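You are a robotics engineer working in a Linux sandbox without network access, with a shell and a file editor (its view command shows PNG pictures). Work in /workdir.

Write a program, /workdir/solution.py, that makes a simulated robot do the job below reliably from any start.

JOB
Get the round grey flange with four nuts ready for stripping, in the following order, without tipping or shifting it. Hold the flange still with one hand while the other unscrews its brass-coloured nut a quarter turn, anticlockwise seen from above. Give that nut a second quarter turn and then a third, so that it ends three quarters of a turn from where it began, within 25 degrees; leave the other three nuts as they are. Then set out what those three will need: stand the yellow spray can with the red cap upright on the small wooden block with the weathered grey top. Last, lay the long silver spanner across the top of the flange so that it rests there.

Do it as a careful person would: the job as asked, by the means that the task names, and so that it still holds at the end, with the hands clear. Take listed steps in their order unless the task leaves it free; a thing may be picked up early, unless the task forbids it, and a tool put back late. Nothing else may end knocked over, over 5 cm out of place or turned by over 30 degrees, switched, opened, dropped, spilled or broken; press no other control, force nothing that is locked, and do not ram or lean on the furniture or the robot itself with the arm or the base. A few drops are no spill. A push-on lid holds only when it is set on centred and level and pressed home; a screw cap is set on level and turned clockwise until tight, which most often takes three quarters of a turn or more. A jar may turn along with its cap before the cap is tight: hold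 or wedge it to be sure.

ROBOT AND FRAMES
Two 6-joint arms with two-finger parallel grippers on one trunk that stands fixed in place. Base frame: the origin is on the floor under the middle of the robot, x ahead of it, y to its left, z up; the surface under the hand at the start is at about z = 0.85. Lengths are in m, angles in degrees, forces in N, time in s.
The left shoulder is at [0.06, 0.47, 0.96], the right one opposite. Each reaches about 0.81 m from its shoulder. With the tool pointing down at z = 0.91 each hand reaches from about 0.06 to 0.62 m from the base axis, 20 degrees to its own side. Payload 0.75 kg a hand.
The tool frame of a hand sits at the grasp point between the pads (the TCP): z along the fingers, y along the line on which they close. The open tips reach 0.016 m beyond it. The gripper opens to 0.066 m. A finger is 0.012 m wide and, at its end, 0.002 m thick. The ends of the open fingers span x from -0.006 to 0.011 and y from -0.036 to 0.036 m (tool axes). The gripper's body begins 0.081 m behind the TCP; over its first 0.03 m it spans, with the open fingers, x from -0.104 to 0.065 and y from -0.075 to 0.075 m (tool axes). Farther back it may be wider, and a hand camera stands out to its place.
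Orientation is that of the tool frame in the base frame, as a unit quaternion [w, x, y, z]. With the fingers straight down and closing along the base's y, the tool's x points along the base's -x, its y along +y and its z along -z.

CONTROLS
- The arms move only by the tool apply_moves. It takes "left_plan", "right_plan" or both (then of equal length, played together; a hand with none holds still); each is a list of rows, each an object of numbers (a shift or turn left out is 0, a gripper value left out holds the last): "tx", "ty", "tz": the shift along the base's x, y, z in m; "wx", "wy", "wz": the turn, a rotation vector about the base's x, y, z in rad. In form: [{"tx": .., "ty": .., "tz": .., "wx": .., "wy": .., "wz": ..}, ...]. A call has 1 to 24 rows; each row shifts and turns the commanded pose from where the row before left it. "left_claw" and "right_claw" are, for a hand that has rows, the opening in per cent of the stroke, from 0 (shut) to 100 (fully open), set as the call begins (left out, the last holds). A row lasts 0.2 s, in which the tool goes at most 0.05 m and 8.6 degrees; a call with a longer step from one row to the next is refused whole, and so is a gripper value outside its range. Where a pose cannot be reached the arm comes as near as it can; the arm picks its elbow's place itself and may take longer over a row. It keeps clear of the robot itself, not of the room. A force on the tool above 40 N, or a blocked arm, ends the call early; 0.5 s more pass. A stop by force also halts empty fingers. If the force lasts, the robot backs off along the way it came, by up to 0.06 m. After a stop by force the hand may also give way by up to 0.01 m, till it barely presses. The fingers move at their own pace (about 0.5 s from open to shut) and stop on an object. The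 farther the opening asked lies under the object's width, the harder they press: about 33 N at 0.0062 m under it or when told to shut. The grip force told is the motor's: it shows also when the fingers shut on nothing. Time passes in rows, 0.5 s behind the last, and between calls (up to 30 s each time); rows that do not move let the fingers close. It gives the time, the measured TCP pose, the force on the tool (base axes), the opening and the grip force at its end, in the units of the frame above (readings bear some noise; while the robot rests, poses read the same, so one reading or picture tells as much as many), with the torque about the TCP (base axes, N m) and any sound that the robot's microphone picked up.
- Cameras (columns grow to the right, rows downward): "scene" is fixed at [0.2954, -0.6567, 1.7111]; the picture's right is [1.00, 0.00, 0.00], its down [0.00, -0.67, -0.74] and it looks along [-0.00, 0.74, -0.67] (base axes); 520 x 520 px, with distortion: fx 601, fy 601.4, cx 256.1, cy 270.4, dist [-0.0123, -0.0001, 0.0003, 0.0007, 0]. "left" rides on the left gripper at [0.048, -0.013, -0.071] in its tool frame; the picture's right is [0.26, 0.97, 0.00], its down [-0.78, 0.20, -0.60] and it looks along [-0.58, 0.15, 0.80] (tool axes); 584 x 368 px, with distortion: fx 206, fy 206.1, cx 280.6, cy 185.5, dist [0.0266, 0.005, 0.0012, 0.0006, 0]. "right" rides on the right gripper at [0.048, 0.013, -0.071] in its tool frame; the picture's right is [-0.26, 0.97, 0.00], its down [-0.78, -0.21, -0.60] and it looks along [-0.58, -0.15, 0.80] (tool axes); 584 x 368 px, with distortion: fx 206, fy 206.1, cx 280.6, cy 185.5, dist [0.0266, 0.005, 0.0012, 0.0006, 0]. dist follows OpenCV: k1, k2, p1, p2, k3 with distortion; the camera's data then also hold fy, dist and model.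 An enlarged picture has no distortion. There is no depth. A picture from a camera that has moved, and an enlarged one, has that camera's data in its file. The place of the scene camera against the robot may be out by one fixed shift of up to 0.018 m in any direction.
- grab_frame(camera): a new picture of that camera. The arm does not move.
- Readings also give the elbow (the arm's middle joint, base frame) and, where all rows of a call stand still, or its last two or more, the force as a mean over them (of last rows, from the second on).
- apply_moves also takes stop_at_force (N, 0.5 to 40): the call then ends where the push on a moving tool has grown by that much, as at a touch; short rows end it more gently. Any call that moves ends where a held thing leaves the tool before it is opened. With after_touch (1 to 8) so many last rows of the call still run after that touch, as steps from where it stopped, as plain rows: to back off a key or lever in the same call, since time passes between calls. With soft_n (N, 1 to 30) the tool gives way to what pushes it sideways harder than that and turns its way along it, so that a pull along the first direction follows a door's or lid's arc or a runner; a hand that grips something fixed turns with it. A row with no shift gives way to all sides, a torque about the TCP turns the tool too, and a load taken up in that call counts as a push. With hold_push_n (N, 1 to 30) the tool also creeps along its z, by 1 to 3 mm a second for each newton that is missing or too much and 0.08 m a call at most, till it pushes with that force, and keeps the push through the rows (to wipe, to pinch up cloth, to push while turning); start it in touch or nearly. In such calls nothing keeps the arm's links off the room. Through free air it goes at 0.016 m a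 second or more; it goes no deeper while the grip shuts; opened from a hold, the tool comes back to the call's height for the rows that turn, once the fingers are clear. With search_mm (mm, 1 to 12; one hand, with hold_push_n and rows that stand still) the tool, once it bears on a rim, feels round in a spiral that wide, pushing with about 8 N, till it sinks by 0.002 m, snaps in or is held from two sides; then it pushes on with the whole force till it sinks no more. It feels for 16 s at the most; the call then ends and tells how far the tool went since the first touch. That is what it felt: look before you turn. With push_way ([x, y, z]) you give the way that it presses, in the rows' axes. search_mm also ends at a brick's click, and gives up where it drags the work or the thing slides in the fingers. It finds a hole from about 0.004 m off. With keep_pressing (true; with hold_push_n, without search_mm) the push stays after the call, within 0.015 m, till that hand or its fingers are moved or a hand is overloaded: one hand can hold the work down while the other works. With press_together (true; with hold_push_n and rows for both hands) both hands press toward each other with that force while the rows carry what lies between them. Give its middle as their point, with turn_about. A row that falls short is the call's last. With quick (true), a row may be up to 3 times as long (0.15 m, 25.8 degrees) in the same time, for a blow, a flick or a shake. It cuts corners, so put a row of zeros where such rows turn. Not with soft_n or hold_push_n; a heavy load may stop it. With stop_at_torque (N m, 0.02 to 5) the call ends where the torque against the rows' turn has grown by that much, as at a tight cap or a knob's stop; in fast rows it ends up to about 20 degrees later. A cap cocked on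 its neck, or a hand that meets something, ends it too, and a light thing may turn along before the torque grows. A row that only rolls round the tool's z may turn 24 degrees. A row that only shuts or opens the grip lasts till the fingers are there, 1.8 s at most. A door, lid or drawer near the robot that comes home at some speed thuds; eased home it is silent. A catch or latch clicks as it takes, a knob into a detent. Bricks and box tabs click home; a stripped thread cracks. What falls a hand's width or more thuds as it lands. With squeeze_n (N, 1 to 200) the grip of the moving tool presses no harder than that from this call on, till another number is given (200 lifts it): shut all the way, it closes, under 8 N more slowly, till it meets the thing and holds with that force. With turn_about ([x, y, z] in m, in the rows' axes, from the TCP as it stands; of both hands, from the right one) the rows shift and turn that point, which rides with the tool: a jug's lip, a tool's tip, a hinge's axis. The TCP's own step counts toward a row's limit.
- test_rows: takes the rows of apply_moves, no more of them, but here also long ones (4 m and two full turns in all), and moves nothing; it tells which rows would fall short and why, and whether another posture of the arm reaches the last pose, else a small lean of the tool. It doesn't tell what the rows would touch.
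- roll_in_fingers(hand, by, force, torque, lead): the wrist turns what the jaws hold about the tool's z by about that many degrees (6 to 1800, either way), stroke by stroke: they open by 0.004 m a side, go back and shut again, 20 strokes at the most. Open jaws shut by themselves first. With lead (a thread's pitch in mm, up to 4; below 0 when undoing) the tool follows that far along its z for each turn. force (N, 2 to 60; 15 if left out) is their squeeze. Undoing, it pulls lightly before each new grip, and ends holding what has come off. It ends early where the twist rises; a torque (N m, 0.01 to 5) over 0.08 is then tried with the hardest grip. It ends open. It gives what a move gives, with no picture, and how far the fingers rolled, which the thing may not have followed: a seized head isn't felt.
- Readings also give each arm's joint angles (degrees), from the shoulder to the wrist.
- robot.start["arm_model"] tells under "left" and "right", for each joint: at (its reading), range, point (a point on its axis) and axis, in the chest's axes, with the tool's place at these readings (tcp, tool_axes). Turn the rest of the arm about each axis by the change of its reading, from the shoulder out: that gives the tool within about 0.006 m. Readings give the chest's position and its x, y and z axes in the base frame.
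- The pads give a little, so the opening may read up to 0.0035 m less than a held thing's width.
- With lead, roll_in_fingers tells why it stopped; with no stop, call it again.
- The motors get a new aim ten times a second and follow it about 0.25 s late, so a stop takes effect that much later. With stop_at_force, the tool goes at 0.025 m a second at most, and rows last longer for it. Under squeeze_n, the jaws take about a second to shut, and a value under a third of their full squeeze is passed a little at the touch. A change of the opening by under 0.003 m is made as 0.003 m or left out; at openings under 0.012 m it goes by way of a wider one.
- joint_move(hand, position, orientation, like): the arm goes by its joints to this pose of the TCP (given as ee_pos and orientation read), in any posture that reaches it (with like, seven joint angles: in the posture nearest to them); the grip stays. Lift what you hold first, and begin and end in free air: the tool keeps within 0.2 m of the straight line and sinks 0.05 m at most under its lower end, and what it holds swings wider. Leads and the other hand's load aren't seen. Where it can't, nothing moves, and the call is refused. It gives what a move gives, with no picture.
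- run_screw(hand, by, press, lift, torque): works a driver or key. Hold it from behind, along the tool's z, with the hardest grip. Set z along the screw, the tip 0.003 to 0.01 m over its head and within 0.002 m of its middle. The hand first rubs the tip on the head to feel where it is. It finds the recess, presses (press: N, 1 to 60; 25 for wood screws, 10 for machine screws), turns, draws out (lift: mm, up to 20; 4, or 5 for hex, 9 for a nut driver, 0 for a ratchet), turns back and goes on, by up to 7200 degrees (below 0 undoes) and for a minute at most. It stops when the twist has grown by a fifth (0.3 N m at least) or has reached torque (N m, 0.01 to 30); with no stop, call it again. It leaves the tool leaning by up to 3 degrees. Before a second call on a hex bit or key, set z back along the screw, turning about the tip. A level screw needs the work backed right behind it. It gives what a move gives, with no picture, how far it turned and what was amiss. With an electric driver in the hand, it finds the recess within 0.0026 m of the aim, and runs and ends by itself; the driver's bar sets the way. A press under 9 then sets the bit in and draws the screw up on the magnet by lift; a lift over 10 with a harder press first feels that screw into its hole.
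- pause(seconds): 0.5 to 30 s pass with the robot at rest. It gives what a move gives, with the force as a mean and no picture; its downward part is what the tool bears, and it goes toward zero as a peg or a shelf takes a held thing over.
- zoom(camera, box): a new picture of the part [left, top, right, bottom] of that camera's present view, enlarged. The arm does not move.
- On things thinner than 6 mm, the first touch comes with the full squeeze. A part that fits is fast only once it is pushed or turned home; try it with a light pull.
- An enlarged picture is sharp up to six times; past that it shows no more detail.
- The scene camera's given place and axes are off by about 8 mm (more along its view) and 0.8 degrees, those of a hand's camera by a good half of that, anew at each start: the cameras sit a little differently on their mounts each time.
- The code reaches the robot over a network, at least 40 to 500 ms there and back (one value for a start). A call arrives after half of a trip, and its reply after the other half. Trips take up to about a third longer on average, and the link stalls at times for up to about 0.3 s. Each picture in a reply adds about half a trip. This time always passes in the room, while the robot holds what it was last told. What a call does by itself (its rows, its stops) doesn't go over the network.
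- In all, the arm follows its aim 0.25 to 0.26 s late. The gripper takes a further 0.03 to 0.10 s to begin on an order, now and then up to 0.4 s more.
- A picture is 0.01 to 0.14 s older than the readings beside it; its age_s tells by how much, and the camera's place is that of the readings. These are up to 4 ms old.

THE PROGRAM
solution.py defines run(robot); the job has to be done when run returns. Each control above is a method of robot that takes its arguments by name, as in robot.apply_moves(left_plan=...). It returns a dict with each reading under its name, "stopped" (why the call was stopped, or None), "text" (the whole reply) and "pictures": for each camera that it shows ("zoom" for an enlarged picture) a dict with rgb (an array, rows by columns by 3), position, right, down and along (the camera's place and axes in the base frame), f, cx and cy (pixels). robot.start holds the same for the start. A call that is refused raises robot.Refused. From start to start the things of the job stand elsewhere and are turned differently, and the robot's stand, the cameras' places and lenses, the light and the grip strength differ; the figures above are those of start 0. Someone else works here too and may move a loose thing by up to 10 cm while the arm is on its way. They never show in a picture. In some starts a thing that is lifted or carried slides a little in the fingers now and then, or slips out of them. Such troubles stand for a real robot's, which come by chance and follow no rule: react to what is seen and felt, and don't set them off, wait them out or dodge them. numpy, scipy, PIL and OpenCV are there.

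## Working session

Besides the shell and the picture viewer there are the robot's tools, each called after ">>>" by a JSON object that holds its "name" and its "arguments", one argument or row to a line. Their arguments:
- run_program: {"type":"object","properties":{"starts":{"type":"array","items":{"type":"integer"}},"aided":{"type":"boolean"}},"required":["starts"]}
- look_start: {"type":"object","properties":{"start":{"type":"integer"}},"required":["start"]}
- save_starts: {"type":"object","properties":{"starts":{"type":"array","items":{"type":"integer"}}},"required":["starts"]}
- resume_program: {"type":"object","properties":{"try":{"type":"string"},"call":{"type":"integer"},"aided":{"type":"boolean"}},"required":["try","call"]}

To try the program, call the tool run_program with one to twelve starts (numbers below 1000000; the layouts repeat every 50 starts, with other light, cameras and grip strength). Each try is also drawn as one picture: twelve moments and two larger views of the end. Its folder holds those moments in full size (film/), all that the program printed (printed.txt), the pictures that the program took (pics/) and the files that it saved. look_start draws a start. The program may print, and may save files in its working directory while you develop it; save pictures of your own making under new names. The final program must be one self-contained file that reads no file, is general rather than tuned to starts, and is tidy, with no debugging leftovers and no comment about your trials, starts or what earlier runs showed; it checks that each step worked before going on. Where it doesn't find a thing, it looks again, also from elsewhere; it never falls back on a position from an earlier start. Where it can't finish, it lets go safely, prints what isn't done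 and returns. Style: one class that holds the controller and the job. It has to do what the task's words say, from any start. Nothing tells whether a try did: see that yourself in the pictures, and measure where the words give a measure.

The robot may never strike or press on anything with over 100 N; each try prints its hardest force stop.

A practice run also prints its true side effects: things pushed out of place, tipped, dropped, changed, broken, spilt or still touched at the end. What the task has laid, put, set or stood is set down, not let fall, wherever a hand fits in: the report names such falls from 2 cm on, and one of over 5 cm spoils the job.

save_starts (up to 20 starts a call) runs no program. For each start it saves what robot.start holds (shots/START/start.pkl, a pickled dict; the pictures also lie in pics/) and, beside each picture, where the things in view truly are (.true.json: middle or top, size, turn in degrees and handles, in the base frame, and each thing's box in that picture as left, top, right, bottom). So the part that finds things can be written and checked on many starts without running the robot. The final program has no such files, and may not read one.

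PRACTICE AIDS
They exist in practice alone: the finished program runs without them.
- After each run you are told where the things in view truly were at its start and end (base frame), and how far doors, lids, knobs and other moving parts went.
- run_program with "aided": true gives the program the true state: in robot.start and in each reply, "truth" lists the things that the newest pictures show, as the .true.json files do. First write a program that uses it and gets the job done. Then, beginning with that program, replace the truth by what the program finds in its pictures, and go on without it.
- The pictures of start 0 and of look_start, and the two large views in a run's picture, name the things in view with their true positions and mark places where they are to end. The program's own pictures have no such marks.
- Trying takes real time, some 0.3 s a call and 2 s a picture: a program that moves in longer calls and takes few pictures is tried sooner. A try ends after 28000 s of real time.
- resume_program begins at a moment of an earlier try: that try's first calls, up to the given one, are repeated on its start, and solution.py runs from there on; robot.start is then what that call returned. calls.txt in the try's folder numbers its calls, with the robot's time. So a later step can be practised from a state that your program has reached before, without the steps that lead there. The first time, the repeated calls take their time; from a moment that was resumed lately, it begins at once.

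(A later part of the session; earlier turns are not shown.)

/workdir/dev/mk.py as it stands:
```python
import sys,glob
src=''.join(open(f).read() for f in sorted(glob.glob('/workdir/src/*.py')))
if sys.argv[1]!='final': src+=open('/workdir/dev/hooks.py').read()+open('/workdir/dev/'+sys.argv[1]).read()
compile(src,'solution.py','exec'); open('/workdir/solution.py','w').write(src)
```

```bash
cd /workdir; sed -n 420,722p src/f_job.py
```

```text
        try:
            self.hold_flange(hold)
            self.unscrew(hold)
        except RuntimeError:
            self.failed_holds.append(hold)
            raise

    def unscrew(self, hold):
        """Give the nut its three quarter turns while the right hand holds the flange."""
        self.grip("left", NUT_GAP)
        above = backed(nut_pose(self.layout["flange"], hold.yaw + STROKE_ROOM / 3, hold.lean), 0.10)
        self.travel("left", within_reach("left", above))
        self.check_nut_from_above()
        for goal in (90, 180, 270):
            for _ in range(12):
                if self.turned > goal - 4:
                    break
                slipped = np.linalg.norm(self.pose("right")[0] - self.pressed_at[0])
                require(slipped < 0.008, "the right hand has lost its hold")
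                self.stroke(hold, goal - self.turned)
            require(abs(self.turned - goal) < 12 or goal < min(self.turned, 270), "the nut does not follow the fingers")
        self.rise_off_nut()
        self.settle("left", within_reach("left", above), 0.01, 0.02, 3)
        self.check_nut_from_above()
        require(abs(self.turned - 270) < 15, "the nut is not at three quarters of a turn")

    # Carrying

    def take(self, hand, name, pose):
        """Shut the fingers on a thing that has this pose."""
        self.grip(hand, 0.0)
        self.load[hand] = Load(name, relative(self.pose(hand), pose), pose)
        self.check_load(hand)

    def check_load(self, hand):
        """What the fingers have lost has to be taken and set down anew, wherever it fell."""
        load = self.load[hand]
        if load and not HELD_GAPS[load.name][0] < self.opening(hand) < HELD_GAPS[load.name][1]:
            self.fallen.add(load.name)
            self.let_go(hand)
            raise RuntimeError(f"the {load.name} is not between the fingers")

    def carried(self, hand):
        return compose(self.pose(hand), self.load[hand].pose)

    def bringing(self, hand, pose):
        """The hand's pose that gives what it holds this pose."""
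        return compose(pose, inverse(self.load[hand].pose))

    def let_go(self, hand):
        """Open the fingers and draw them clear."""
        name = self.load[hand].name
        self.layout[name] = at_rest(name, self.carried(hand))
        self.load[hand] = None
        self.grip(hand, RELEASE_GAP[name])
        self.lift(hand, 0.09, -self.pose(hand)[1][:, 2])

    def put_down(self, hand):
        """Lower what the hand holds until it is borne, and let go."""
        self.push_down(hand, TOUCH_FORCE)
        self.fallen.discard(self.load[hand].name)
        self.let_go(hand)

    def put_back(self, hand):
        """Return what the hand holds to where it came from."""
        above = self.bringing(hand, shifted(self.load[hand].source, 0.025 * UP))
        self.lift(hand, 0.03)
        self.travel(hand, above)
        self.settle(hand, above, 0.004, 0.01, 3)
        self.put_down(hand)

    # The can

    def look_at_can(self):
        self.look_from("right", self.layout["can"][0], 0.09, self.layout["can"][0][2] - BENCH_Z + 0.30, 70)
        require(self.sight("right", "can"), "the can is not where it was")

    def pick_can(self, destination):
        """Take the can by its cap, steeply but so that the arm reaches the destination too."""
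        self.grip("right", FULL_GAP)
        self.look_at_can()
        feet = self.layout["can"][0], destination + 0.03 * UP
        pitch = next((pitch for pitch in (55, 45, 35)
                      if all(reach_slack("right", cap_pose(foot, pitch)) > 0.085 for foot in feet)), 25)
        self.travel("right", backed(cap_pose(feet[0], pitch), 0.085))
        self.settle("right", backed(cap_pose(feet[0], pitch), 0.07), 0.004, 0.008, 4)
        seen = locate_can(self.view("right"), self.layout["can"], 0.03, 2)
        require(seen is not None, "the can is not before the fingers")
        foot = place(seen, [0, 0, CAP_GRIP_Z]) - CAP_GRIP_Z * UP
        for back in (0.05, 0.0):
            there = self.settle("right", backed(cap_pose(foot, pitch), back), 0.003, 0.006, 6)
        require(there, "the right hand does not get round the can's cap")
        self.take("right", "can", (foot, turn(UP, azimuth("right", foot))))

    def carry_can(self, foot):
        """Lift the can and bring its foot over a point, upright."""
        pose = self.bringing("right", (foot + CAN_HOVER * UP, turn(UP, azimuth("right", foot))))
        require(reach_slack("right", pose) > 0.01, "the can's place is out of reach")
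        self.lift("right", max(pose[0][2] - self.pose("right")[0][2], 0.001))
        self.travel("right", pose)
        self.settle("right", pose, 0.008, 0.012, 3)

    def bare_spot(self, spots):
        """The first of these spots where the right hand's camera shows bare bench."""
        for aim in spots[::len(spots) // 4 + 1]:
            self.look_from("right", aim, 0.09, 0.30, 70)
            self.overviews.append(self.view("right"))
            for spot in spots:
                if bareness(self.layout, self.overviews, spot + CAN_FOOTING).mean() > 0.92:
                    return spot
        raise RuntimeError("there is no place to set the can aside")

    def set_can_aside(self, spots):
        spot = self.bare_spot(spots)
        self.pick_can(spot)
        self.carry_can(spot)
        self.put_down("right")
        self.look_at_can()

    def sight_can_over_block(self, touching):
        """The carried can as the scene camera sees it, and the level way from its foot to the middle of the block.

        That camera is poor at depth, so the can is slid along the line of sight to the height that it must have.
        """
        hanging = shifted((self.pose("right")[0], np.eye(3)), -CAP_GRIP_Z * UP)
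        view = self.close_up("scene", hanging[0] + 0.08 * UP, 0.17)
        can = locate_can(view, hanging, 0.05, 3)
        require(can is not None, "the carried can does not show")
        self.layout["can"] = can
        block = seek(view, self.layout, "block", self.layout["block"][0], 0.14, 0.8)
        require(block is not None, "the block does not show")
        self.layout["block"], top = at_rest("block", block), block[0] + BLOCK[2] * UP
        borne = touching and -0.018 < hanging[0][2] - top[2] < 0.036  # the can may have slid down in the fingers
        height = top[2] + CAN_R * np.sin(np.radians(tilt_of(can))) if borne else hanging[0][2]
        ray = can[0] - view["position"]
        can = shifted(can, ray * (height - can[0][2]) / ray[2])
        return can, (top - can[0]) * [1, 1, 0], borne

    def can_is_set(self):
        self.find("can", "block")
        self.sight("scene", "can")
        along, across, height = np.abs(local(self.layout["block"], self.layout["can"][0]))
        return along < 0.04 and across < 0.018 and height > 0.02 and "can" not in self.fallen

    def stand_can(self):
        if self.can_is_set():
            return
        self.pick_can(self.layout["block"][0] + BLOCK[2] * UP)
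        self.carry_can(self.layout["block"][0] + BLOCK[2] * UP)
        allowance = np.zeros(3)  # for how the can strays while it is lowered
        for attempt in range(6):
            can, way, _ = self.sight_can_over_block(False)
            if np.linalg.norm(way) > 0.035:
                self.carry_can(self.carried("right")[0] * [1, 1, 0] + way + (BENCH_Z + BLOCK[2]) * UP)
                continue
            righting = swing_between(can[1][:, 2], UP)
            shift = way + allowance + np.cross(righting, CAP_GRIP_Z * can[1][:, 2])
            self.send("right", in_steps(np.r_[shift, righting], 0.008) + [STILL])
            self.push_down("right", TOUCH_FORCE)
            can, way, borne = self.sight_can_over_block(True)
            along, across, _ = way @ self.layout["block"][1]
            centred = np.hypot(along / 2.5, across) < 0.007 + 0.0012 * attempt
            if borne and centred and tilt_of(can) < 3.5 + 0.3 * attempt:
                break
            allowance += 0.8 * way * borne
            self.lift("right", CAN_HOVER)
        else:
            raise RuntimeError("the can does not get onto the block")
        self.put_down("right")
        self.withdraw()
        require(self.can_is_set(), "the can is not on the block")

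    # The spanner

    def look_at_spanner(self):
        self.grip("left", FULL_GAP)
        self.look_from("left", self.layout["spanner"][0], 0.06, 0.20, 80)
        require(self.sight("left", "spanner"), "the spanner is not where it was")

    def pick_spanner(self, grip):
        """Take the spanner with the hand at this pose in its frame."""
        def target(height):
            return shifted(compose(self.layout["spanner"], grip), height * UP)

        self.travel("left", within_reach("left", target(0.10)))
        for height in (0.09, 0.04):
            self.settle("left", within_reach("left", target(height)), 0.004, 0.01, 3)
            seen, support = refit_spanner(self.view("left"), self.layout["spanner"])
            require(support > 0.66, "the spanner is not under the fingers")
            self.layout["spanner"] = at_rest("spanner", seen)
        self.grip("left", SPANNER_GAP)
        self.settle("left", target(0.015), 0.003, 0.007, 5)
        if self.layout["spanner"][0][2] > BENCH_Z:
            self.settle("left", target(0), 0.003, 0.004, 5)
        else:
            self.push_down("left", TOUCH_FORCE)
        try:
            require(self.pose("left")[0][2] - target(0)[0][2] < 0.022, "the fingers do not get down beside the spanner")
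            self.take("left", "spanner", compose(self.pose("left"), inverse(grip)))
        except RuntimeError:
            self.missed_grips.append(target(0)[0])
            raise

    def drag_spanner_free(self):
        """Take the spanner near one end and slide it away from what it lies against."""
        grip, shift = plan_drag(self.layout, self.overviews + [self.view("left")], self.missed_grips)
        self.pick_spanner(grip)
        self.lift("left", 0.008)
        self.follow("left", [shifted(self.pose("left"), shift)], 0.008)
        self.put_down("left")
        self.look_at_spanner()

    def spanner_on_flange(self):
        along, across, _ = np.abs(local(self.layout["spanner"], self.layout["flange"][0] + FLANGE_H * UP))
        return along < 0.04 and across < 0.022 and abs(self.layout["spanner"][0][2] - BENCH_Z - FLANGE_H) < 0.016

    def spanner_lies_level(self):
        """Measure the spanner's slope against the flange's top, in one enlarged picture from the hand."""
        view = self.close_up("left", self.layout["spanner"][0], 0.16)
        flange = locate_flange(view, self.layout["flange"], 0.03, 2)
        spread = [0.01, 0.01, 0.01, LEANING, LEANING, 3]
        seen, support, _ = fit(view, spanner_outline, self.layout["spanner"], spread, 0.005)
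        return flange is None or support < 0.35 or abs(slope_of(relative(flange, seen))) < 4.5

    def lay_spanner(self):
        self.overviews = []
        self.find("flange", "spanner")
        self.look_from("left", self.layout["flange"][0], 0.07, 0.28, 78)
        if self.level_on_flange("left", 0.06):
            self.overviews.append(self.view("left"))
        self.look_at_spanner()
        if self.spanner_on_flange() and "spanner" not in self.fallen and self.spanner_lies_level():
            return
        grip, across = plan_spanner(self.layout, self.overviews, self.missed_grips, self.failed_ways)
        if hemmed_in(self.layout, grip, self.missed_grips):
            self.drag_spanner_free()
            grip, across = plan_spanner(self.layout, self.overviews, self.missed_grips, self.failed_ways)

        def target(height):
            return shifted(compose(compose(self.layout["flange"], across), grip), height * UP)

        self.pick_spanner(grip)
        self.lift("left", 0.05)
        self.travel("left", within_reach("left", target(0.055)), BENCH_Z + 0.10)
        require(self.level_on_flange("left"), "the flange is not under the spanner")
        self.settle("left", target(0.035), 0.005, 0.012, 2)
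        self.settle("left", target(0.015), 0.003, 0.007, 5)
        self.push_down("left", TOUCH_FORCE)
        if self.pose("left")[0][2] - target(0)[0][2] > 0.009 + 0.005 * len(self.failed_ways):
            self.failed_ways.append(yaw_of(across))
            raise RuntimeError("the spanner does not come down onto the flange")
        self.put_down("left")
        self.look_at_spanner()
        require(self.spanner_on_flange(), "the spanner is not across the flange")
        if not self.spanner_lies_level():
            self.fallen.add("spanner")
            self.failed_ways.append(yaw_of(across))
            raise RuntimeError("the spanner does not lie level on the flange")

    # The job

    def withdraw(self):
        """Put back what is held, free the fingers and park both hands."""
        for hand in HANDS:
            if self.load[hand]:
                self.put_back(hand)
            if hand == "left" and self.opening(hand) < NUT_GAP - 0.005:
                self.grip(hand, NUT_GAP)
            pose = self.pose(hand)
            if pose[0][2] < BENCH_Z + 0.11 or hand_clearance(self.layout, hand, pose, self.opening(hand)) < 0.02:
                self.lift(hand, *((0.08, -pose[1][:, 2]) if hand == "left" else (0.04, UP)))
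            self.park(hand)
            if self.opening(hand) < FULL_GAP - 0.003:
                self.grip(hand, FULL_GAP)

    def attempt(self, step):
        """Run a step, afresh after each trouble, until it has worked. Tells whether it did."""
        for count in range(ATTEMPTS):
            try:
                if count:
                    self.withdraw()
                step()
                return True
            except (RuntimeError, self.robot.Refused) as trouble:
                print(f"Trouble: {trouble}.")
        return False

    def run(self):
        for hand in HANDS:
            self.calibrate(hand, self.view_of(hand, self.robot.start["pictures"][hand]))
        steps = [(self.turn_nut, "turning the brass nut"), (self.stand_can, "standing the can on the block"),
                 (self.lay_spanner, "laying the spanner across the flange")]
        for index, (step, _) in enumerate(steps):
            done, clear = self.attempt(step), self.attempt(self.withdraw)
            if not (done and clear):
                undone = [what for _, what in steps[index + done:]] + ([] if clear else ["drawing the hands clear"])
                print(f"Not done: {', '.join(undone)}.")
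                return
        print(f"Done: the nut is turned by {self.turned:.0f} degrees, the can and the spanner are set out.")


def run(robot):
    FlangeJob(robot).run()
```

```bash
cd /workdir; python3 dev/mk.py final; cp -r src dev/src_final1; wc -l solution.py; python3 -c "import ast;ast.parse(open('solution.py').read())"; grep -n "open(\|pickle\|truth" solution.py
```

```text
1714 solution.py
```

>>> {"name": "run_program", "arguments": {
  "starts": [40,41,42,43,44]
}}

```text
start 40: the program ran to its end; ended at 596 s after 255 calls; force stops 0; side effects: none; picture: runs/035_start40/film.png
truly, at the start (base frame, m): bolted pipe flange middle [0.533, 0.168, 0.867], turned 35.0 degrees; brass flange nut middle [0.48, 0.178, 0.896], turned to 1080.0 degrees (shut 0.0, open 1440.0); rust remover middle [0.27, -0.245, 0.967], turned 80.0 degrees; weathered block middle [0.354, -0.034, 0.87], turned 140.0 degrees; bench spanner middle [0.281, 0.364, 0.853], turned 49.0 degrees; nut collar middle [0.48, 0.178, 0.89], slid to 0.0053 (shut -0.001, open 0.009); outer nail middle [0.54, -0.03, 0.93], slid to 0.0 (shut 0.0, open 0.03); inner nail middle [0.54, -0.1, 0.93], slid to 0.0 (shut 0.0, open 0.03); zinc flange nut middle [0.523, 0.115, 0.891], turned to -0.0 degrees (shut 0.0, open 1440.0); nut collar middle [0.523, 0.115, 0.885], slid to -0.0 (shut -0.001, open 0.009); rusty flange nut middle [0.543, 0.221, 0.891], turned to -0.0 degrees (shut 0.0, open 1440.0); nut collar middle [0.543, 0.221, 0.885], slid to -0.0 (shut -0.001, open 0.009); black screw middle [0.54, -0.19, 0.902], slid to 0.029 (shut 0.0, open 0.029); black flange nut middle [0.586, 0.158, 0.891], turned to -0.0 degrees (shut 0.0, open 1440.0); pine trial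 beam middle [0.54, -0.19, 0.885], turned 90.0 degrees; nut collar middle [0.586, 0.158, 0.885], slid to -0.0 (shut -0.001, open 0.009)
truly, at the end (base frame, m): bolted pipe flange middle [0.534, 0.168, 0.867], turned 35.0 degrees; brass flange nut middle [0.481, 0.177, 0.898], turned to 1348.5 degrees (shut 0.0, open 1440.0); rust remover middle [0.355, -0.029, 1.008], turned 93.0 degrees; weathered block middle [0.354, -0.034, 0.87], turned 140.0 degrees; bench spanner middle [0.534, 0.171, 0.887], turned -67.0 degrees; impact wrench socket middle [0.568, -0.622, 1.087], turned to 0.0 degrees (shut 0.0, open 360.0); impact driver chuck middle [0.606, -0.732, 1.087], turned to 0.0 degrees (shut 0.0, open 360.0); trigger middle [0.641, -0.624, 1.029], slid to -0.0 (shut 0.0, open 0.008); bracket with rivet middle [0.53, 0.39, 0.885], turned 90.0 degrees; nut collar middle [0.481, 0.177, 0.892], slid to 0.0066 (shut -0.001, open 0.009); impact wrench middle [0.666, -0.625, 1.019], turned 178.0 degrees; first brass screw middle [0.54, -0.35, 0.931], slid to 0.0 (shut 0.0, open 0.029); cordless riveter middle [0.65, -0.515, 1.012], turned -179.0 degrees; cordless drill chuck middle [0.586, -0.838, 1.087], turned to 0.0 degrees (shut 0.0, open 360.0); rusty flange nut middle [0.543, 0.221, 0.891], turned to -0.0 degrees (shut 0.0, open 1440.0); trigger middle [0.641, -0.734, 1.029], slid to -0.0 (shut 0.0, open 0.008)
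truly, parts that move: brass flange nut turns from 0 (shut) to 1440 (open) degrees: 1080 at the start, 1080 to 1348.5 on the way, 1348.5 at the end; nut collar slides from -1 (shut) to 9 (open) mm: 5.3 at the start, -0 to 6.6 on the way, 6.6 at the end; outer nail slides from 0 (shut) to 30 (open) mm: 0 at the start, 0 to 0 on the way, 0 at the end; inner nail slides from 0 (shut) to 30 (open) mm: 0 at the start, 0 to 0 on the way, 0 at the end; zinc flange nut turns from 0 (shut) to 1440 (open) degrees: -0 at the start, -0 to -0 on the way, -0 at the end; rusty flange nut turns from 0 (shut) to 1440 (open) degrees: -0 at the start, -0 to -0 on the way, -0 at the end; black screw slides from 0 (shut) to 29 (open) mm: 29 at the start, 29 to 29 on the way, 29 at the end; black flange nut turns from 0 (shut) to 1440 (open) degrees: -0 at the start, -0 to -0 on the way, -0 at the end
Trouble: the spanner is not under the fingers.
Done: the nut is turned by 272 degrees, the can and the spanner are set out.

start 41: the program ran to its end; ended at 412 s after 229 calls; force stops 3, the hardest at 40 N; side effects: none; picture: runs/035_start41/film.png
truly, at the start (base frame, m): bolted pipe flange middle [0.461, 0.244, 0.867], turned -82.0 degrees; brass flange nut middle [0.493, 0.287, 0.896], turned to 1080.0 degrees (shut 0.0, open 1440.0); rust remover middle [0.425, -0.164, 0.967], turned 58.0 degrees; weathered block middle [0.29, 0.016, 0.87], turned -178.0 degrees; bench spanner middle [0.266, 0.443, 0.853], turned -61.0 degrees; impact wrench socket middle [0.568, -0.572, 1.087], turned to 0.0 degrees (shut 0.0, open 360.0); zinc flange nut middle [0.418, 0.276, 0.891], turned to -0.0 degrees (shut 0.0, open 1440.0); trigger middle [0.641, -0.466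, 1.029], slid to -0.0 (shut 0.0, open 0.008); black flange nut middle [0.429, 0.201, 0.891], turned to -0.0 degrees (shut 0.0, open 1440.0); first brass screw middle [0.54, -0.3, 0.931], slid to 0.0 (shut 0.0, open 0.029); impact driver chuck middle [0.606, -0.682, 1.087], turned to 0.0 degrees (shut 0.0, open 360.0); trigger middle [0.641, -0.574, 1.029], slid to -0.0 (shut 0.0, open 0.008); cordless riveter middle [0.65, -0.465, 1.012], turned -179.0 degrees; rusty flange nut middle [0.504, 0.212, 0.891], turned to -0.0 degrees (shut 0.0, open 1440.0); impact wrench middle [0.666, -0.575, 1.019], turned 178.0 degrees; second brass screw middle [0.54, -0.22, 0.931], slid to 0.0 (shut 0.0, open 0.029)
truly, at the end (base frame, m): bolted pipe flange middle [0.459, 0.247, 0.867], turned -79.0 degrees; brass flange nut middle [0.489, 0.291, 0.898], turned to 1346.5 degrees (shut 0.0, open 1440.0); rust remover middle [0.295, 0.016, 1.008], turned 81.0 degrees; weathered block middle [0.29, 0.016, 0.87], turned -177.0 degrees; bench spanner middle [0.456, 0.246, 0.887], turned 16.0 degrees; impact wrench socket middle [0.568, -0.572, 1.087], turned to 0.0 degrees (shut 0.0, open 360.0); zinc flange nut middle [0.414, 0.277, 0.891], turned to -0.0 degrees (shut 0.0, open 1440.0); nut collar middle [0.414, 0.277, 0.885], slid to -0.0 (shut -0.001, open 0.009); nut collar middle [0.489, 0.291, 0.892], slid to 0.0065 (shut -0.001, open 0.009); impact driver chuck middle [0.606, -0.682, 1.087], turned to 0.0 degrees (shut 0.0, open 360.0); black flange nut middle [0.428, 0.202, 0.891], turned to -0.0 degrees (shut 0.0, open 1440.0); nut collar middle [0.428, 0.202, 0.885], slid to -0.0 (shut -0.001, open 0.009); trigger middle [0.641, -0.574, 1.029], slid to -0.0 (shut 0.0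, open 0.008); cordless drill chuck middle [0.586, -0.788, 1.087], turned to 0.0 degrees (shut 0.0, open 360.0); rusty flange nut middle [0.503, 0.216, 0.891], turned to -0.0 degrees (shut 0.0, open 1440.0); nut collar middle [0.503, 0.216, 0.885], slid to -0.0 (shut -0.001, open 0.009)
truly, parts that move: brass flange nut turns from 0 (shut) to 1440 (open) degrees: 1080 at the start, 1079.8 to 1346.5 on the way, 1346.5 at the end; impact wrench socket turns from 0 (shut) to 360 (open) degrees: 0 at the start, 0 to 0 on the way, 0 at the end; zinc flange nut turns from 0 (shut) to 1440 (open) degrees: -0 at the start, -0 to -0 on the way, -0 at the end; trigger slides from 0 (shut) to 8 (open) mm: -0 at the start, -0 to -0 on the way, -0 at the end; black flange nut turns from 0 (shut) to 1440 (open) degrees: -0 at the start, -0 to -0 on the way, -0 at the end; first brass screw slides from 0 (shut) to 29 (open) mm: 0 at the start, 0 to 0 on the way, 0 at the end; impact driver chuck turns from 0 (shut) to 360 (open) degrees: 0 at the start, 0 to 0 on the way, 0 at the end; rusty flange nut turns from 0 (shut) to 1440 (open) degrees: -0 at the start, -0 to -0 on the way, -0 at the end
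Done: the nut is turned by 269 degrees, the can and the spanner are set out.

start 42: the program ran to its end; ended at 417 s after 257 calls; force stops 1, the hardest at 43 N; side effects: none; picture: runs/035_start42/film.png
truly, at the start (base frame, m): bolted pipe flange middle [0.417, 0.199, 0.867], turned -73.0 degrees; brass flange nut middle [0.443, 0.247, 0.896], turned to 1080.0 degrees (shut 0.0, open 1440.0); rust remover middle [0.308, -0.214, 0.967], turned -155.0 degrees; weathered block middle [0.426, -0.067, 0.87], turned 96.0 degrees; bench spanner middle [0.327, 0.453, 0.853], turned -124.0 degrees; zinc flange nut middle [0.369, 0.225, 0.891], turned to -0.0 degrees (shut 0.0, open 1440.0); nut collar middle [0.369, 0.225, 0.885], slid to -0.0 (shut -0.001, open 0.009); impact wrench socket middle [0.568, -0.572, 1.087], turned to 0.0 degrees (shut 0.0, open 360.0); black flange nut middle [0.391, 0.151, 0.891], turned to -0.0 degrees (shut 0.0, open 1440.0); nut collar middle [0.391, 0.151, 0.885], slid to -0.0 (shut -0.001, open 0.009); rusty flange nut middle [0.465, 0.173, 0.891], turned to -0.0 degrees (shut 0.0, open 1440.0); trigger middle [0.641, -0.466, 1.029], slid to -0.0 (shut 0.0, open 0.008); first brass screw middle [0.54, -0.3, 0.931], slid to 0.0 (shut 0.0, open 0.029); impact driver chuck middle [0.606, -0.682, 1.087], turned to 0.0 degrees (shut 0.0, open 360.0); trigger middle [0.641, -0.574, 1.029], slid to -0.0 (shut 0.0, open 0.008); cordless riveter middle [0.65, -0.465, 1.012], turned -179.0 degrees
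truly, at the end (base frame, m): bolted pipe flange middle [0.415, 0.201, 0.867], turned -71.0 degrees; brass flange nut middle [0.439, 0.249, 0.898], turned to 1349.5 degrees (shut 0.0, open 1440.0); rust remover middle [0.43, -0.069, 1.008], turned -154.0 degrees; weathered block middle [0.426, -0.067, 0.87], turned 96.0 degrees; bench spanner middle [0.414, 0.206, 0.887], turned 113.0 degrees; impact wrench socket middle [0.568, -0.572, 1.087], turned to 0.0 degrees (shut 0.0, open 360.0); zinc flange nut middle [0.367, 0.225, 0.891], turned to -0.0 degrees (shut 0.0, open 1440.0); nut collar middle [0.367, 0.225, 0.885], slid to -0.0 (shut -0.001, open 0.009); nut collar middle [0.439, 0.249, 0.892], slid to 0.0066 (shut -0.001, open 0.009); impact driver chuck middle [0.606, -0.682, 1.087], turned to 0.0 degrees (shut 0.0, open 360.0); black flange nut middle [0.391, 0.152, 0.891], turned to -0.0 degrees (shut 0.0, open 1440.0); nut collar middle [0.391, 0.152, 0.885], slid to -0.0 (shut -0.001, open 0.009); trigger middle [0.641, -0.574, 1.029], slid to -0.0 (shut 0.0, open 0.008); cordless drill chuck middle [0.586, -0.788, 1.087], turned to 0.0 degrees (shut 0.0, open 360.0); rusty flange nut middle [0.463, 0.177, 0.891], turned to -0.0 degrees (shut 0.0, open 1440.0); nut collar middle [0.463, 0.177, 0.885], slid to -0.0 (shut -0.001, open 0.009)
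truly, parts that move: brass flange nut turns from 0 (shut) to 1440 (open) degrees: 1080 at the start, 1079.5 to 1349.5 on the way, 1349.5 at the end; zinc flange nut turns from 0 (shut) to 1440 (open) degrees: -0 at the start, -0 to -0 on the way, -0 at the end; nut collar slides from -1 (shut) to 9 (open) mm: -0 at the start, -0 to 6.6 on the way, -0 at the end; impact wrench socket turns from 0 (shut) to 360 (open) degrees: 0 at the start, 0 to 0 on the way, 0 at the end; black flange nut turns from 0 (shut) to 1440 (open) degrees: -0 at the start, -0 to -0 on the way, -0 at the end; rusty flange nut turns from 0 (shut) to 1440 (open) degrees: -0 at the start, -0 to -0 on the way, -0 at the end; trigger slides from 0 (shut) to 8 (open) mm: -0 at the start, -0 to -0 on the way, -0 at the end; first brass screw slides from 0 (shut) to 29 (open) mm: 0 at the start, 0 to 0 on the way, 0 at the end
Trouble: the spanner is not between the fingers.
Done: the nut is turned by 271 degrees, the can and the spanner are set out.

start 43: the program ran to its end; ended at 703 s after 327 calls; force stops 0; side effects: none; picture: runs/035_start43/film.png
truly, at the start (base frame, m): bolted pipe flange middle [0.503, 0.19, 0.867], turned 7.0 degrees; brass flange nut middle [0.46, 0.223, 0.896], turned to 1080.0 degrees (shut 0.0, open 1440.0); rust remover middle [0.28, -0.21, 0.967], turned 9.0 degrees; weathered block middle [0.392, -0.024, 0.87], turned 130.0 degrees; bench spanner middle [0.33, 0.419, 0.853], turned 30.0 degrees; nut collar middle [0.46, 0.223, 0.89], slid to 0.0053 (shut -0.001, open 0.009); zinc flange nut middle [0.47, 0.147, 0.891], turned to -0.0 degrees (shut 0.0, open 1440.0); impact wrench socket middle [0.568, -0.622, 1.087], turned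 to 0.0 degrees (shut 0.0, open 360.0); rusty flange nut middle [0.536, 0.233, 0.891], turned to -0.0 degrees (shut 0.0, open 1440.0); nut collar middle [0.536, 0.233, 0.885], slid to -0.0 (shut -0.001, open 0.009); black flange nut middle [0.546, 0.157, 0.891], turned to -0.0 degrees (shut 0.0, open 1440.0); first brass screw middle [0.54, -0.35, 0.931], slid to 0.0 (shut 0.0, open 0.029); nut collar middle [0.546, 0.157, 0.885], slid to -0.0 (shut -0.001, open 0.009); bracket with rivet middle [0.53, 0.39, 0.885], turned 90.0 degrees; trigger middle [0.641, -0.516, 1.029], slid to -0.0 (shut 0.0, open 0.008); second brass screw middle [0.54, -0.27, 0.931], slid to 0.0 (shut 0.0, open 0.029)
truly, at the end (base frame, m): bolted pipe flange middle [0.502, 0.19, 0.867], turned 8.0 degrees; brass flange nut middle [0.459, 0.222, 0.898], turned to 1347.9 degrees (shut 0.0, open 1440.0); rust remover middle [0.283, -0.222, 0.968], turned 7.0 degrees; weathered block middle [0.392, -0.024, 0.87], turned 130.0 degrees; bench spanner middle [0.33, 0.419, 0.853], turned 30.0 degrees; impact wrench socket middle [0.568, -0.622, 1.087], turned to 0.0 degrees (shut 0.0, open 360.0); impact driver chuck middle [0.606, -0.732, 1.087], turned to 0.0 degrees (shut 0.0, open 360.0); nut collar middle [0.459, 0.222, 0.892], slid to 0.0066 (shut -0.001, open 0.009); trigger middle [0.641, -0.624, 1.029], slid to -0.0 (shut 0.0, open 0.008); bracket with rivet middle [0.53, 0.39, 0.885], turned 90.0 degrees; first brass screw middle [0.54, -0.35, 0.931], slid to 0.0 (shut 0.0, open 0.029); rusty flange nut middle [0.534, 0.233, 0.891], turned to -0.0 degrees (shut 0.0, open 1440.0); impact wrench middle [0.666, -0.625, 1.019], turned 178.0 degrees; cordless riveter middle [0.65, -0.515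, 1.012], turned -179.0 degrees; zinc flange nut middle [0.47, 0.147, 0.891], turned to -0.0 degrees (shut 0.0, open 1440.0); trigger middle [0.641, -0.734, 1.029], slid to -0.0 (shut 0.0, open 0.008)
truly, parts that move: brass flange nut turns from 0 (shut) to 1440 (open) degrees: 1080 at the start, 1079.9 to 1347.9 on the way, 1347.9 at the end; nut collar slides from -1 (shut) to 9 (open) mm: 5.3 at the start, -0 to 6.6 on the way, 6.6 at the end; zinc flange nut turns from 0 (shut) to 1440 (open) degrees: -0 at the start, -0 to -0 on the way, -0 at the end; impact wrench socket turns from 0 (shut) to 360 (open) degrees: 0 at the start, 0 to 0 on the way, 0 at the end; rusty flange nut turns from 0 (shut) to 1440 (open) degrees: -0 at the start, -0 to -0 on the way, -0 at the end; black flange nut turns from 0 (shut) to 1440 (open) degrees: -0 at the start, -0 to -0 on the way, -0 at the end; first brass screw slides from 0 (shut) to 29 (open) mm: 0 at the start, 0 to 0 on the way, 0 at the end; trigger slides from 0 (shut) to 8 (open) mm: -0 at the start, -0 to -0 on the way, -0 at the end
Trouble: the can's place is out of reach.
Trouble: the can's place is out of reach.
Trouble: the can's place is out of reach.
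Trouble: the can's place is out of reach.
Trouble: the can's place is out of reach.
Trouble: the can's place is out of reach.
Trouble: the can's place is out of reach.
Trouble: the can's place is out of reach.
Not done: standing the can on the block, laying the spanner across the flange.

start 44: the program ran to its end; ended at 405 s after 223 calls; force stops 2, the hardest at 40 N; side effects: none; picture: runs/035_start44/film.png
truly, at the start (base frame, m): bolted pipe flange middle [0.54, 0.189, 0.867], turned 134.0 degrees; brass flange nut middle [0.539, 0.135, 0.896], turned to 1080.0 degrees (shut 0.0, open 1440.0); rust remover middle [0.371, -0.236, 0.967], turned -79.0 degrees; weathered block middle [0.314, 0.032, 0.87], turned 28.0 degrees; bench spanner middle [0.414, 0.444, 0.853], turned -57.0 degrees; rusty flange nut middle [0.486, 0.19, 0.891], turned to -0.0 degrees (shut 0.0, open 1440.0); inner nail middle [0.59, -0.05, 0.93], slid to 0.0 (shut 0.0, open 0.03); outer nail middle [0.59, 0.02, 0.93], slid to 0.0 (shut 0.0, open 0.03); black flange nut middle [0.541, 0.243, 0.891], turned to -0.0 degrees (shut 0.0, open 1440.0); nut collar middle [0.539, 0.135, 0.89], slid to 0.0053 (shut -0.001, open 0.009); black screw middle [0.59, -0.14, 0.902], slid to 0.029 (shut 0.0, open 0.029); pine trial beam middle [0.59, -0.14, 0.885], turned 90.0 degrees; second brass screw middle [0.59, -0.22, 0.931], slid to 0.0 (shut 0.0, open 0.029); zinc flange nut middle [0.594, 0.188, 0.891], turned to -0.0 degrees (shut 0.0, open 1440.0); first brass screw middle [0.59, -0.3, 0.931], slid to 0.0 (shut 0.0, open 0.029)
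truly, at the end (base frame, m): bolted pipe flange middle [0.54, 0.189, 0.867], turned 134.0 degrees; brass flange nut middle [0.538, 0.135, 0.898], turned to 1349.5 degrees (shut 0.0, open 1440.0); rust remover middle [0.316, 0.032, 1.008], turned -54.0 degrees; weathered block middle [0.314, 0.032, 0.87], turned 28.0 degrees; bench spanner middle [0.536, 0.194, 0.887], turned -40.0 degrees; impact wrench socket middle [0.618, -0.572, 1.087], turned to 0.0 degrees (shut 0.0, open 360.0); rusty flange nut middle [0.486, 0.191, 0.891], turned to -0.0 degrees (shut 0.0, open 1440.0); nut collar middle [0.486, 0.191, 0.885], slid to -0.0 (shut -0.001, open 0.009); black flange nut middle [0.541, 0.243, 0.891], turned to -0.0 degrees (shut 0.0, open 1440.0); impact driver chuck middle [0.656, -0.682, 1.087], turned to 0.0 degrees (shut 0.0, open 360.0); nut collar middle [0.541, 0.243, 0.885], slid to -0.0 (shut -0.001, open 0.009); bracket with rivet middle [0.58, 0.44, 0.885], turned 90.0 degrees; cordless drill chuck middle [0.636, -0.788, 1.087], turned to 0.0 degrees (shut 0.0, open 360.0); trigger middle [0.691, -0.574, 1.029], slid to -0.0 (shut 0.0, open 0.008); nut collar middle [0.538, 0.135, 0.892], slid to 0.0066 (shut -0.001, open 0.009); trigger middle [0.691, -0.684, 1.029], slid to -0.0 (shut 0.0, open 0.008)
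truly, parts that move: brass flange nut turns from 0 (shut) to 1440 (open) degrees: 1080 at the start, 1079.8 to 1349.6 on the way, 1349.5 at the end; rusty flange nut turns from 0 (shut) to 1440 (open) degrees: -0 at the start, -0 to -0 on the way, -0 at the end; inner nail slides from 0 (shut) to 30 (open) mm: 0 at the start, 0 to 0 on the way, 0 at the end; outer nail slides from 0 (shut) to 30 (open) mm: 0 at the start, 0 to 0 on the way, 0 at the end; black flange nut turns from 0 (shut) to 1440 (open) degrees: -0 at the start, -0 to -0 on the way, -0 at the end; nut collar slides from -1 (shut) to 9 (open) mm: 5.3 at the start, -0 to 6.6 on the way, 6.6 at the end; black screw slides from 0 (shut) to 29 (open) mm: 29 at the start, 29 to 29 on the way, 29 at the end; second brass screw slides from 0 (shut) to 29 (open) mm: 0 at the start, 0 to 0 on the way, 0 at the end
Trouble: the spanner is not across the flange.
Done: the nut is turned by 265 degrees, the can and the spanner are set out.
```

View /workdir/runs/035_start43/film.png

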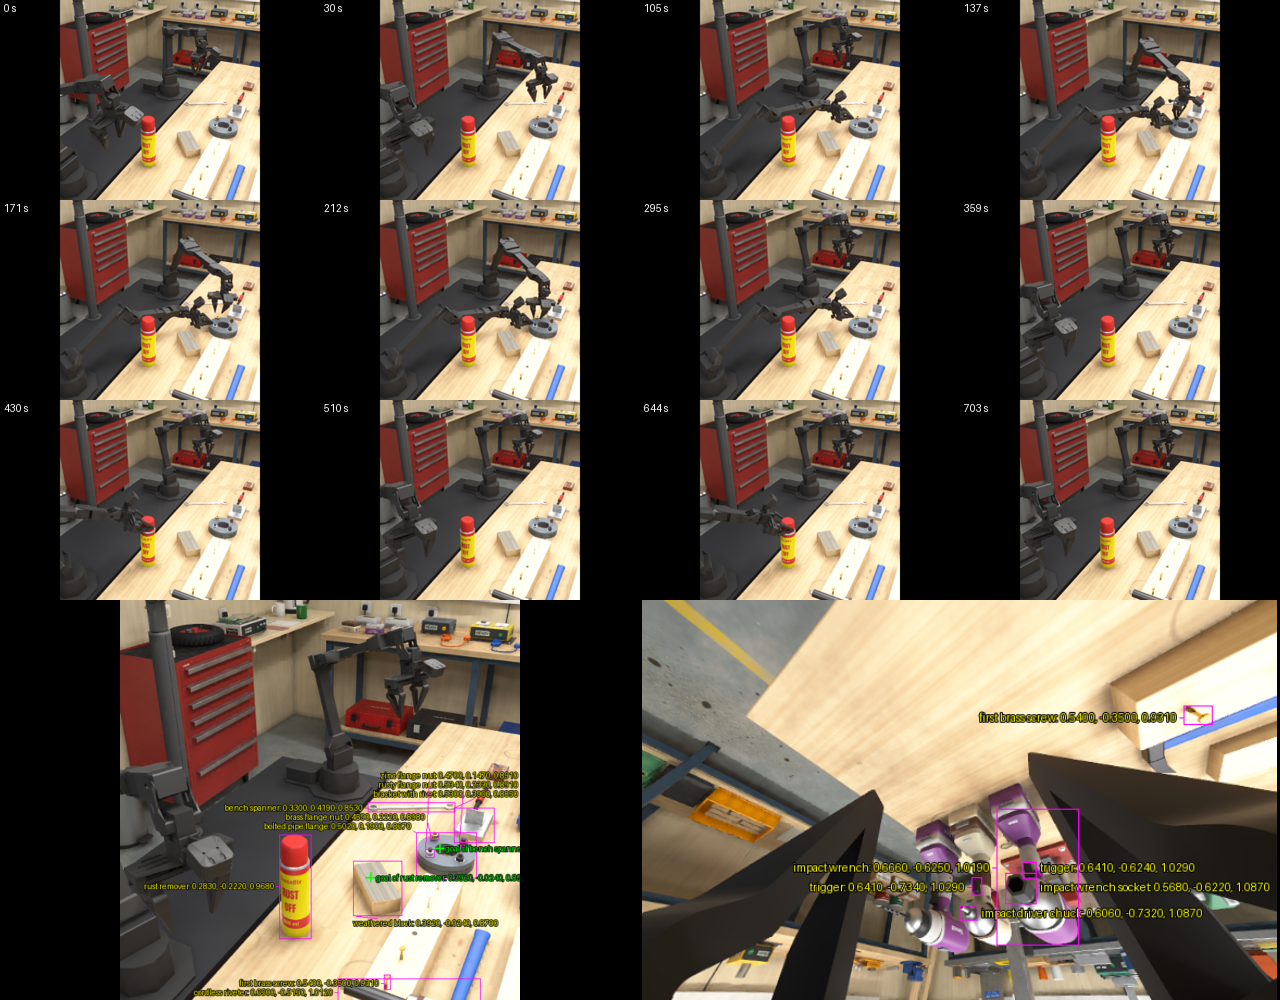

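```bash
cd /workdir; cat src/a_head.py src/d_body.py; ls runs/035_start43 runs/035_start43/pics | head -60
```

```text
"""Ready a bolted flange for stripping.

The right hand holds the flange down while the left turns the brass nut by three
quarter turns. Then the spray can is stood on the block and the spanner is laid
across the flange.

The scene camera gives the layout. The arms' readings are off by millimetres and
degrees, so each hand looks at a thing with its own camera before it touches it
and aims at the thing as it appears in that arm's own readings.

A pose is a pair (position, rotation matrix) in the base frame. A thing's pose has
its origin on the bench under its middle. Angles are in degrees.
"""
from collections import namedtuple
from itertools import product

import cv2
import numpy as np
from scipy.ndimage import gaussian_filter1d
from scipy.optimize import differential_evolution
from scipy.spatial.transform import Rotation

UP = np.array([0.0, 0.0, 1.0])
BENCH_Z = 0.85

# The things of the job (m). The flange's x axis points at the brass nut.
FLANGE_R, BORE_R, FLANGE_H, BOLT_R = 0.075, 0.030, 0.034, 0.054
NUT_FLATS, BRASS_TOP, STUD_R, STUD_TOP = 0.019, 0.0513, 0.0053, 0.056
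CAN_R, CAN_H, CAP_R = 0.0312, 0.235, 0.0278
BLOCK = (0.150, 0.070, 0.040)
BEAM, NAIL_TOP = (0.420, 0.090, 0.070), 0.102
SPANNER_L, SPANNER_W, SPANNER_H = 0.268, 0.0147, 0.0065
TOP = dict(flange=FLANGE_H, block=BLOCK[2], beam=BEAM[2], spanner=SPANNER_H, can=CAN_H)

# The robot (m).
HANDS = ("left", "right")
SHOULDER = dict(left=np.array([0.06, 0.47, 0.96]), right=np.array([0.06, -0.47, 0.96]))
UPPER_ARM, FOREARM, WRIST_TO_TCP = 0.3059, 0.300, 0.1997
MAX_DROOP, MAX_WRIST_BEND, MAX_WRIST_ROLL = np.radians(81.3), 118.0, 175.0
FULL_GAP, TIP_Z = 0.066, 0.0156


# ------------------------------------------------- the robot's body in the room

def finger_corners(side, gap):
    """Corners of one finger's hull in the tool frame: four at the tip, the middle and the root."""
    y = gap / 2 + np.array([0, 0.003, 0.003, 0, 0.003, 0.022, 0.021, 0.003, 0.004, 0.022, 0.022, 0.004])
    x = [0.0085, 0.0085, -0.0015, -0.0015, 0.030, 0.030, -0.029, -0.029, 0.02, 0.02, -0.02, -0.02]
    z = [TIP_Z] * 4 + [-0.045, -0.045, -0.052, -0.052] + [-0.076] * 4
    return np.c_[x, side * y, z]


def finger_tips(gap):
    return np.vstack([finger_corners(side, gap)[:4] for side in (1, -1)])


def finger_points(gap):
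    hulls = [finger_corners(side, gap) for side in (1, -1)]
    tapers = [hull[:4] + share * (hull[4:8] - hull[:4]) for hull in hulls for share in np.linspace(0, 1, 6)]
    return np.vstack(tapers + [hull[8:] for hull in hulls])


# Rail, wrist, hand camera and the two parts of the camera block: low and high corners in the tool frame.
BODY_BOXES = np.array([[(-0.020, -0.075, -0.098), (0.020, 0.075, -0.075)],
                       [(-0.031, -0.031, -0.230), (0.029, 0.031, -0.078)],
                       [(0.020, -0.027, -0.097), (0.067, 0.027, -0.072)],
                       [(-0.090, -0.022, -0.142), (-0.030, 0.022, -0.107)],
                       [(-0.118, -0.022, -0.133), (-0.088, 0.022, -0.096)]])


def box_surface(low, high, spacing=0.02):
    axes = [np.linspace(a, b, int((b - a) / spacing) + 2) for a, b in zip(low, high)]
    grid = np.stack(np.meshgrid(*axes), -1).reshape(-1, 3)
    return grid[(np.isclose(grid, low) | np.isclose(grid, high)).any(axis=1)]


BODY_POINTS = np.vstack([box_surface(*box) for box in BODY_BOXES])


def box_distance(points, low, high):
    beyond = np.maximum(low - points, points - high)
    return np.linalg.norm(np.maximum(beyond, 0), axis=-1) + np.minimum(beyond.max(axis=-1), 0)


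def post_distance(points, radius, height):
    radial, above = np.hypot(points[..., 0], points[..., 1]) - radius, points[..., 2] - height
    return np.hypot(np.maximum(radial, 0), np.maximum(above, 0)) + np.minimum(np.maximum(radial, above), 0)


def hand_distance(points, gap):
    """Distance to a hand from points given in its tool frame."""
    taper = ramp(points[:, 2:], TIP_Z, -0.045)
    high = [0.0085, gap / 2 + 0.003, TIP_Z] + taper * [0.022, 0.019, 0]
    low = [-0.0015, -gap / 2 - 0.003, -0.076] - taper * [0.028, 0.019, 0]
    return np.min([0.92 * box_distance(points, low, high)] + [box_distance(points, *box) for box in BODY_BOXES], axis=0)


def thing_distance(name, pose, points):
    """Distance from points in the room to one thing, to the flange's nuts or to the other hand."""
    p = local(pose, points)
    if name == "hand":
        return hand_distance(p, FULL_GAP)
    if name == "nuts":
        return np.min([post_distance(p - BOLT_R * bearing(a), 0.012, STUD_TOP) for a in (0, 90, 180, 270)], axis=0)
    if name in ("flange", "can"):
        return post_distance(p, FLANGE_R if name == "flange" else CAN_R, TOP[name])
    sizes = dict(block=[BLOCK], beam=[BEAM, (BEAM[0] - 0.04, 0.015, NAIL_TOP)], spanner=[(SPANNER_L, 0.04, SPANNER_H)])
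    return np.min([box_distance(p, (-x / 2, -y / 2, -1), (x / 2, y / 2, z)) for x, y, z in sizes[name]], axis=0)


def room_clearance(layout, points, but=()):
    """The least distance from points to the things of a layout."""
    return min([thing_distance(name, pose, points).min() for name, pose in layout.items() if name not in but] + [1.0])


def reach_slack(hand, pose):
    """How much farther out the wrist could go at this height."""
    wrist = pose[0] - WRIST_TO_TCP * pose[1][:, 2] - SHOULDER[hand]
    lowest_elbow = UPPER_ARM * np.cos(MAX_DROOP)
    if wrist[2] > (UPPER_ARM + FOREARM) * np.cos(MAX_DROOP):
        farthest = np.sqrt(max((UPPER_ARM + FOREARM) ** 2 - wrist[2] ** 2, 0))
    else:
        farthest = UPPER_ARM * np.sin(MAX_DROOP) + np.sqrt(max(FOREARM ** 2 - (wrist[2] - lowest_elbow) ** 2, 0))
    return farthest - np.hypot(wrist[0], wrist[1])


def elbow_and_wrist(hand, pose):
    wrist = pose[0] - WRIST_TO_TCP * pose[1][:, 2] - SHOULDER[hand]
    span = np.linalg.norm(wrist)
    bend = np.arccos(np.clip((UPPER_ARM ** 2 + span ** 2 - FOREARM ** 2) / (2 * UPPER_ARM * span), -1, 1))
    droop = np.arccos(wrist[2] / span) - bend
    elbow = UPPER_ARM * (np.sin(droop) * bearing(heading(wrist)) + np.cos(droop) * UP)
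    return SHOULDER[hand] + elbow, SHOULDER[hand] + wrist


def wrist_angles(hand, pose):
    """The wrist's bend, and the turn that is left to its roll joint beside the forearm's twist."""
    elbow, wrist = elbow_and_wrist(hand, pose)
    along, aside = (wrist - elbow) / np.linalg.norm(wrist - elbow), bearing(azimuth(hand, wrist) + 90)
    m = np.array([np.cross(aside, along), aside, along]) @ pose[1]
    roll = heading([m[0, 0] + m[1, 1], m[1, 0] - m[0, 1]]) - heading(m[:, 2])
    return np.degrees(np.arccos(np.clip(m[2, 2], -1, 1))), roll


def within_reach(hand, pose, slack=0.02):
    """The pose, drawn toward the shoulder as far as the arm's length and the wrist's bend demand."""
    inward = -bearing(azimuth(hand, pose[0]))
    pose = shifted(pose, max(slack - reach_slack(hand, pose), 0) * inward)
    while level_distance(pose[0], SHOULDER[hand]) > 0.25 and wrist_angles(hand, pose)[0] > MAX_WRIST_BEND:
        pose = shifted(pose, 0.01 * inward)
    return pose


def arm_hulls(hand, pose, gap):
    """Corners of the convex parts of a hand and its forearm: the fingers first."""
    parts = [finger_corners(side, gap) for side in (1, -1)] + [list(product(*box.T)) for box in BODY_BOXES]
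    cube = np.array(list(product((-0.03, 0.03), repeat=3)))
    return [place(pose, part) for part in parts] + [np.vstack([joint + cube for joint in elbow_and_wrist(hand, pose)])]


def arm_coordinates(hand, pose):
    """A pose as heading, distance and height from the shoulder, swing from upright, and roll."""
    toward = azimuth(hand, pose[0])
    axes = turn(UP, -toward) @ pose[1]
    swing = swing_between(-UP, axes[:, 2])
    roll = heading(-Rotation.from_rotvec(-swing).apply(axes[:, 0]))
    return np.array([toward, level_distance(pose[0], SHOULDER[hand]), pose[0][2], swing[0], swing[1], roll])


def arm_pose(hand, coordinates):
    toward, distance, height, *swing, roll = coordinates
    position = SHOULDER[hand] * [1, 1, 0] + distance * bearing(toward) + height * UP
    return position, turn(UP, toward) @ Rotation.from_rotvec([*swing, 0]).as_matrix() @ tool_axes(roll, 90)


def arm_clearance(layout, hand, pose, but=()):
    """The least distance from the forearm and elbow to the things of a layout."""
    elbow, wrist = elbow_and_wrist(hand, pose)
    forearm = np.linspace(elbow, wrist, 12)
    return min(room_clearance(layout, forearm, but) - 0.035, room_clearance(layout, elbow[None], but) - 0.055)


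def hand_clearance(layout, hand, pose, gap, but=()):
    """The least distance from a hand and its arm to the things of a layout."""
    points = place(pose, np.vstack([finger_points(gap), BODY_POINTS]))
    return min(room_clearance(layout, points, but), arm_clearance(layout, hand, pose, but))


def lack(clearance, wanted):
    """A cost that is 0 from the wanted clearance on and 1 where none is left."""
    return np.maximum(1 - np.asarray(clearance) / wanted, 0) ** 2


def route(layout, hand, start, goal, gap, load=None, lowest=0.0):
    """Poses from start to goal: up, round the shoulder and down, as low as the things allow.

    load holds points of what the hand carries, in its tool frame.
    """
    def clearance(pose):
        carried = 1.0 if load is None else room_clearance(layout, place(pose, load)) + 0.012
        return min(hand_clearance(layout, hand, pose, gap), carried)

    a, b = arm_coordinates(hand, start), arm_coordinates(hand, goal)
    wanted = min(0.035, clearance(start) - 0.002, clearance(goal) - 0.002)
    choices = []
    for cruise in np.arange(max(min(a[2], b[2], 1.2), lowest), 1.29, 0.03):
        over = [np.r_[end[:2], max(end[2], cruise), end[3:]] for end in (a, b)]
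        across = [within_reach(hand, arm_pose(hand, c)) for c in np.linspace(*over, 11)]
        choices.append((min(map(clearance, across)), across))
        if choices[-1][0] >= wanted:
            break
    return max(choices, key=lambda choice: choice[0])[1] + [goal]
runs/035_start43:
calls.txt
film
film.png
pics
printed.txt
solution.py

runs/035_start43/pics:
000_left.json
000_left.png
000_right.json
000_right.png
000_scene.json
000_scene.png
001_scene.json
001_scene.png
002_zoom.json
002_zoom.png
006_scene.json
006_scene.png
007_zoom.json
007_zoom.png
008_left.json
008_left.png
010_zoom.json
010_zoom.png
015_right.json
015_right.png
016_zoom.json
016_zoom.png
017_scene.json
017_scene.png
021_right.json
021_right.png
028_right.json
028_right.png
032_right.json
032_right.png
040_left.json
040_left.png
041_zoom.json
041_zoom.png
044_left.json
044_left.png
045_zoom.json
045_zoom.png
050_zoom.json
050_zoom.png
055_zoom.json
055_zoom.png
061_left.json
061_left.png
062_zoom.json
062_zoom.png
067_zoom.json
067_zoom.png
072_zoom.json
072_zoom.png
077_zoom.json
```

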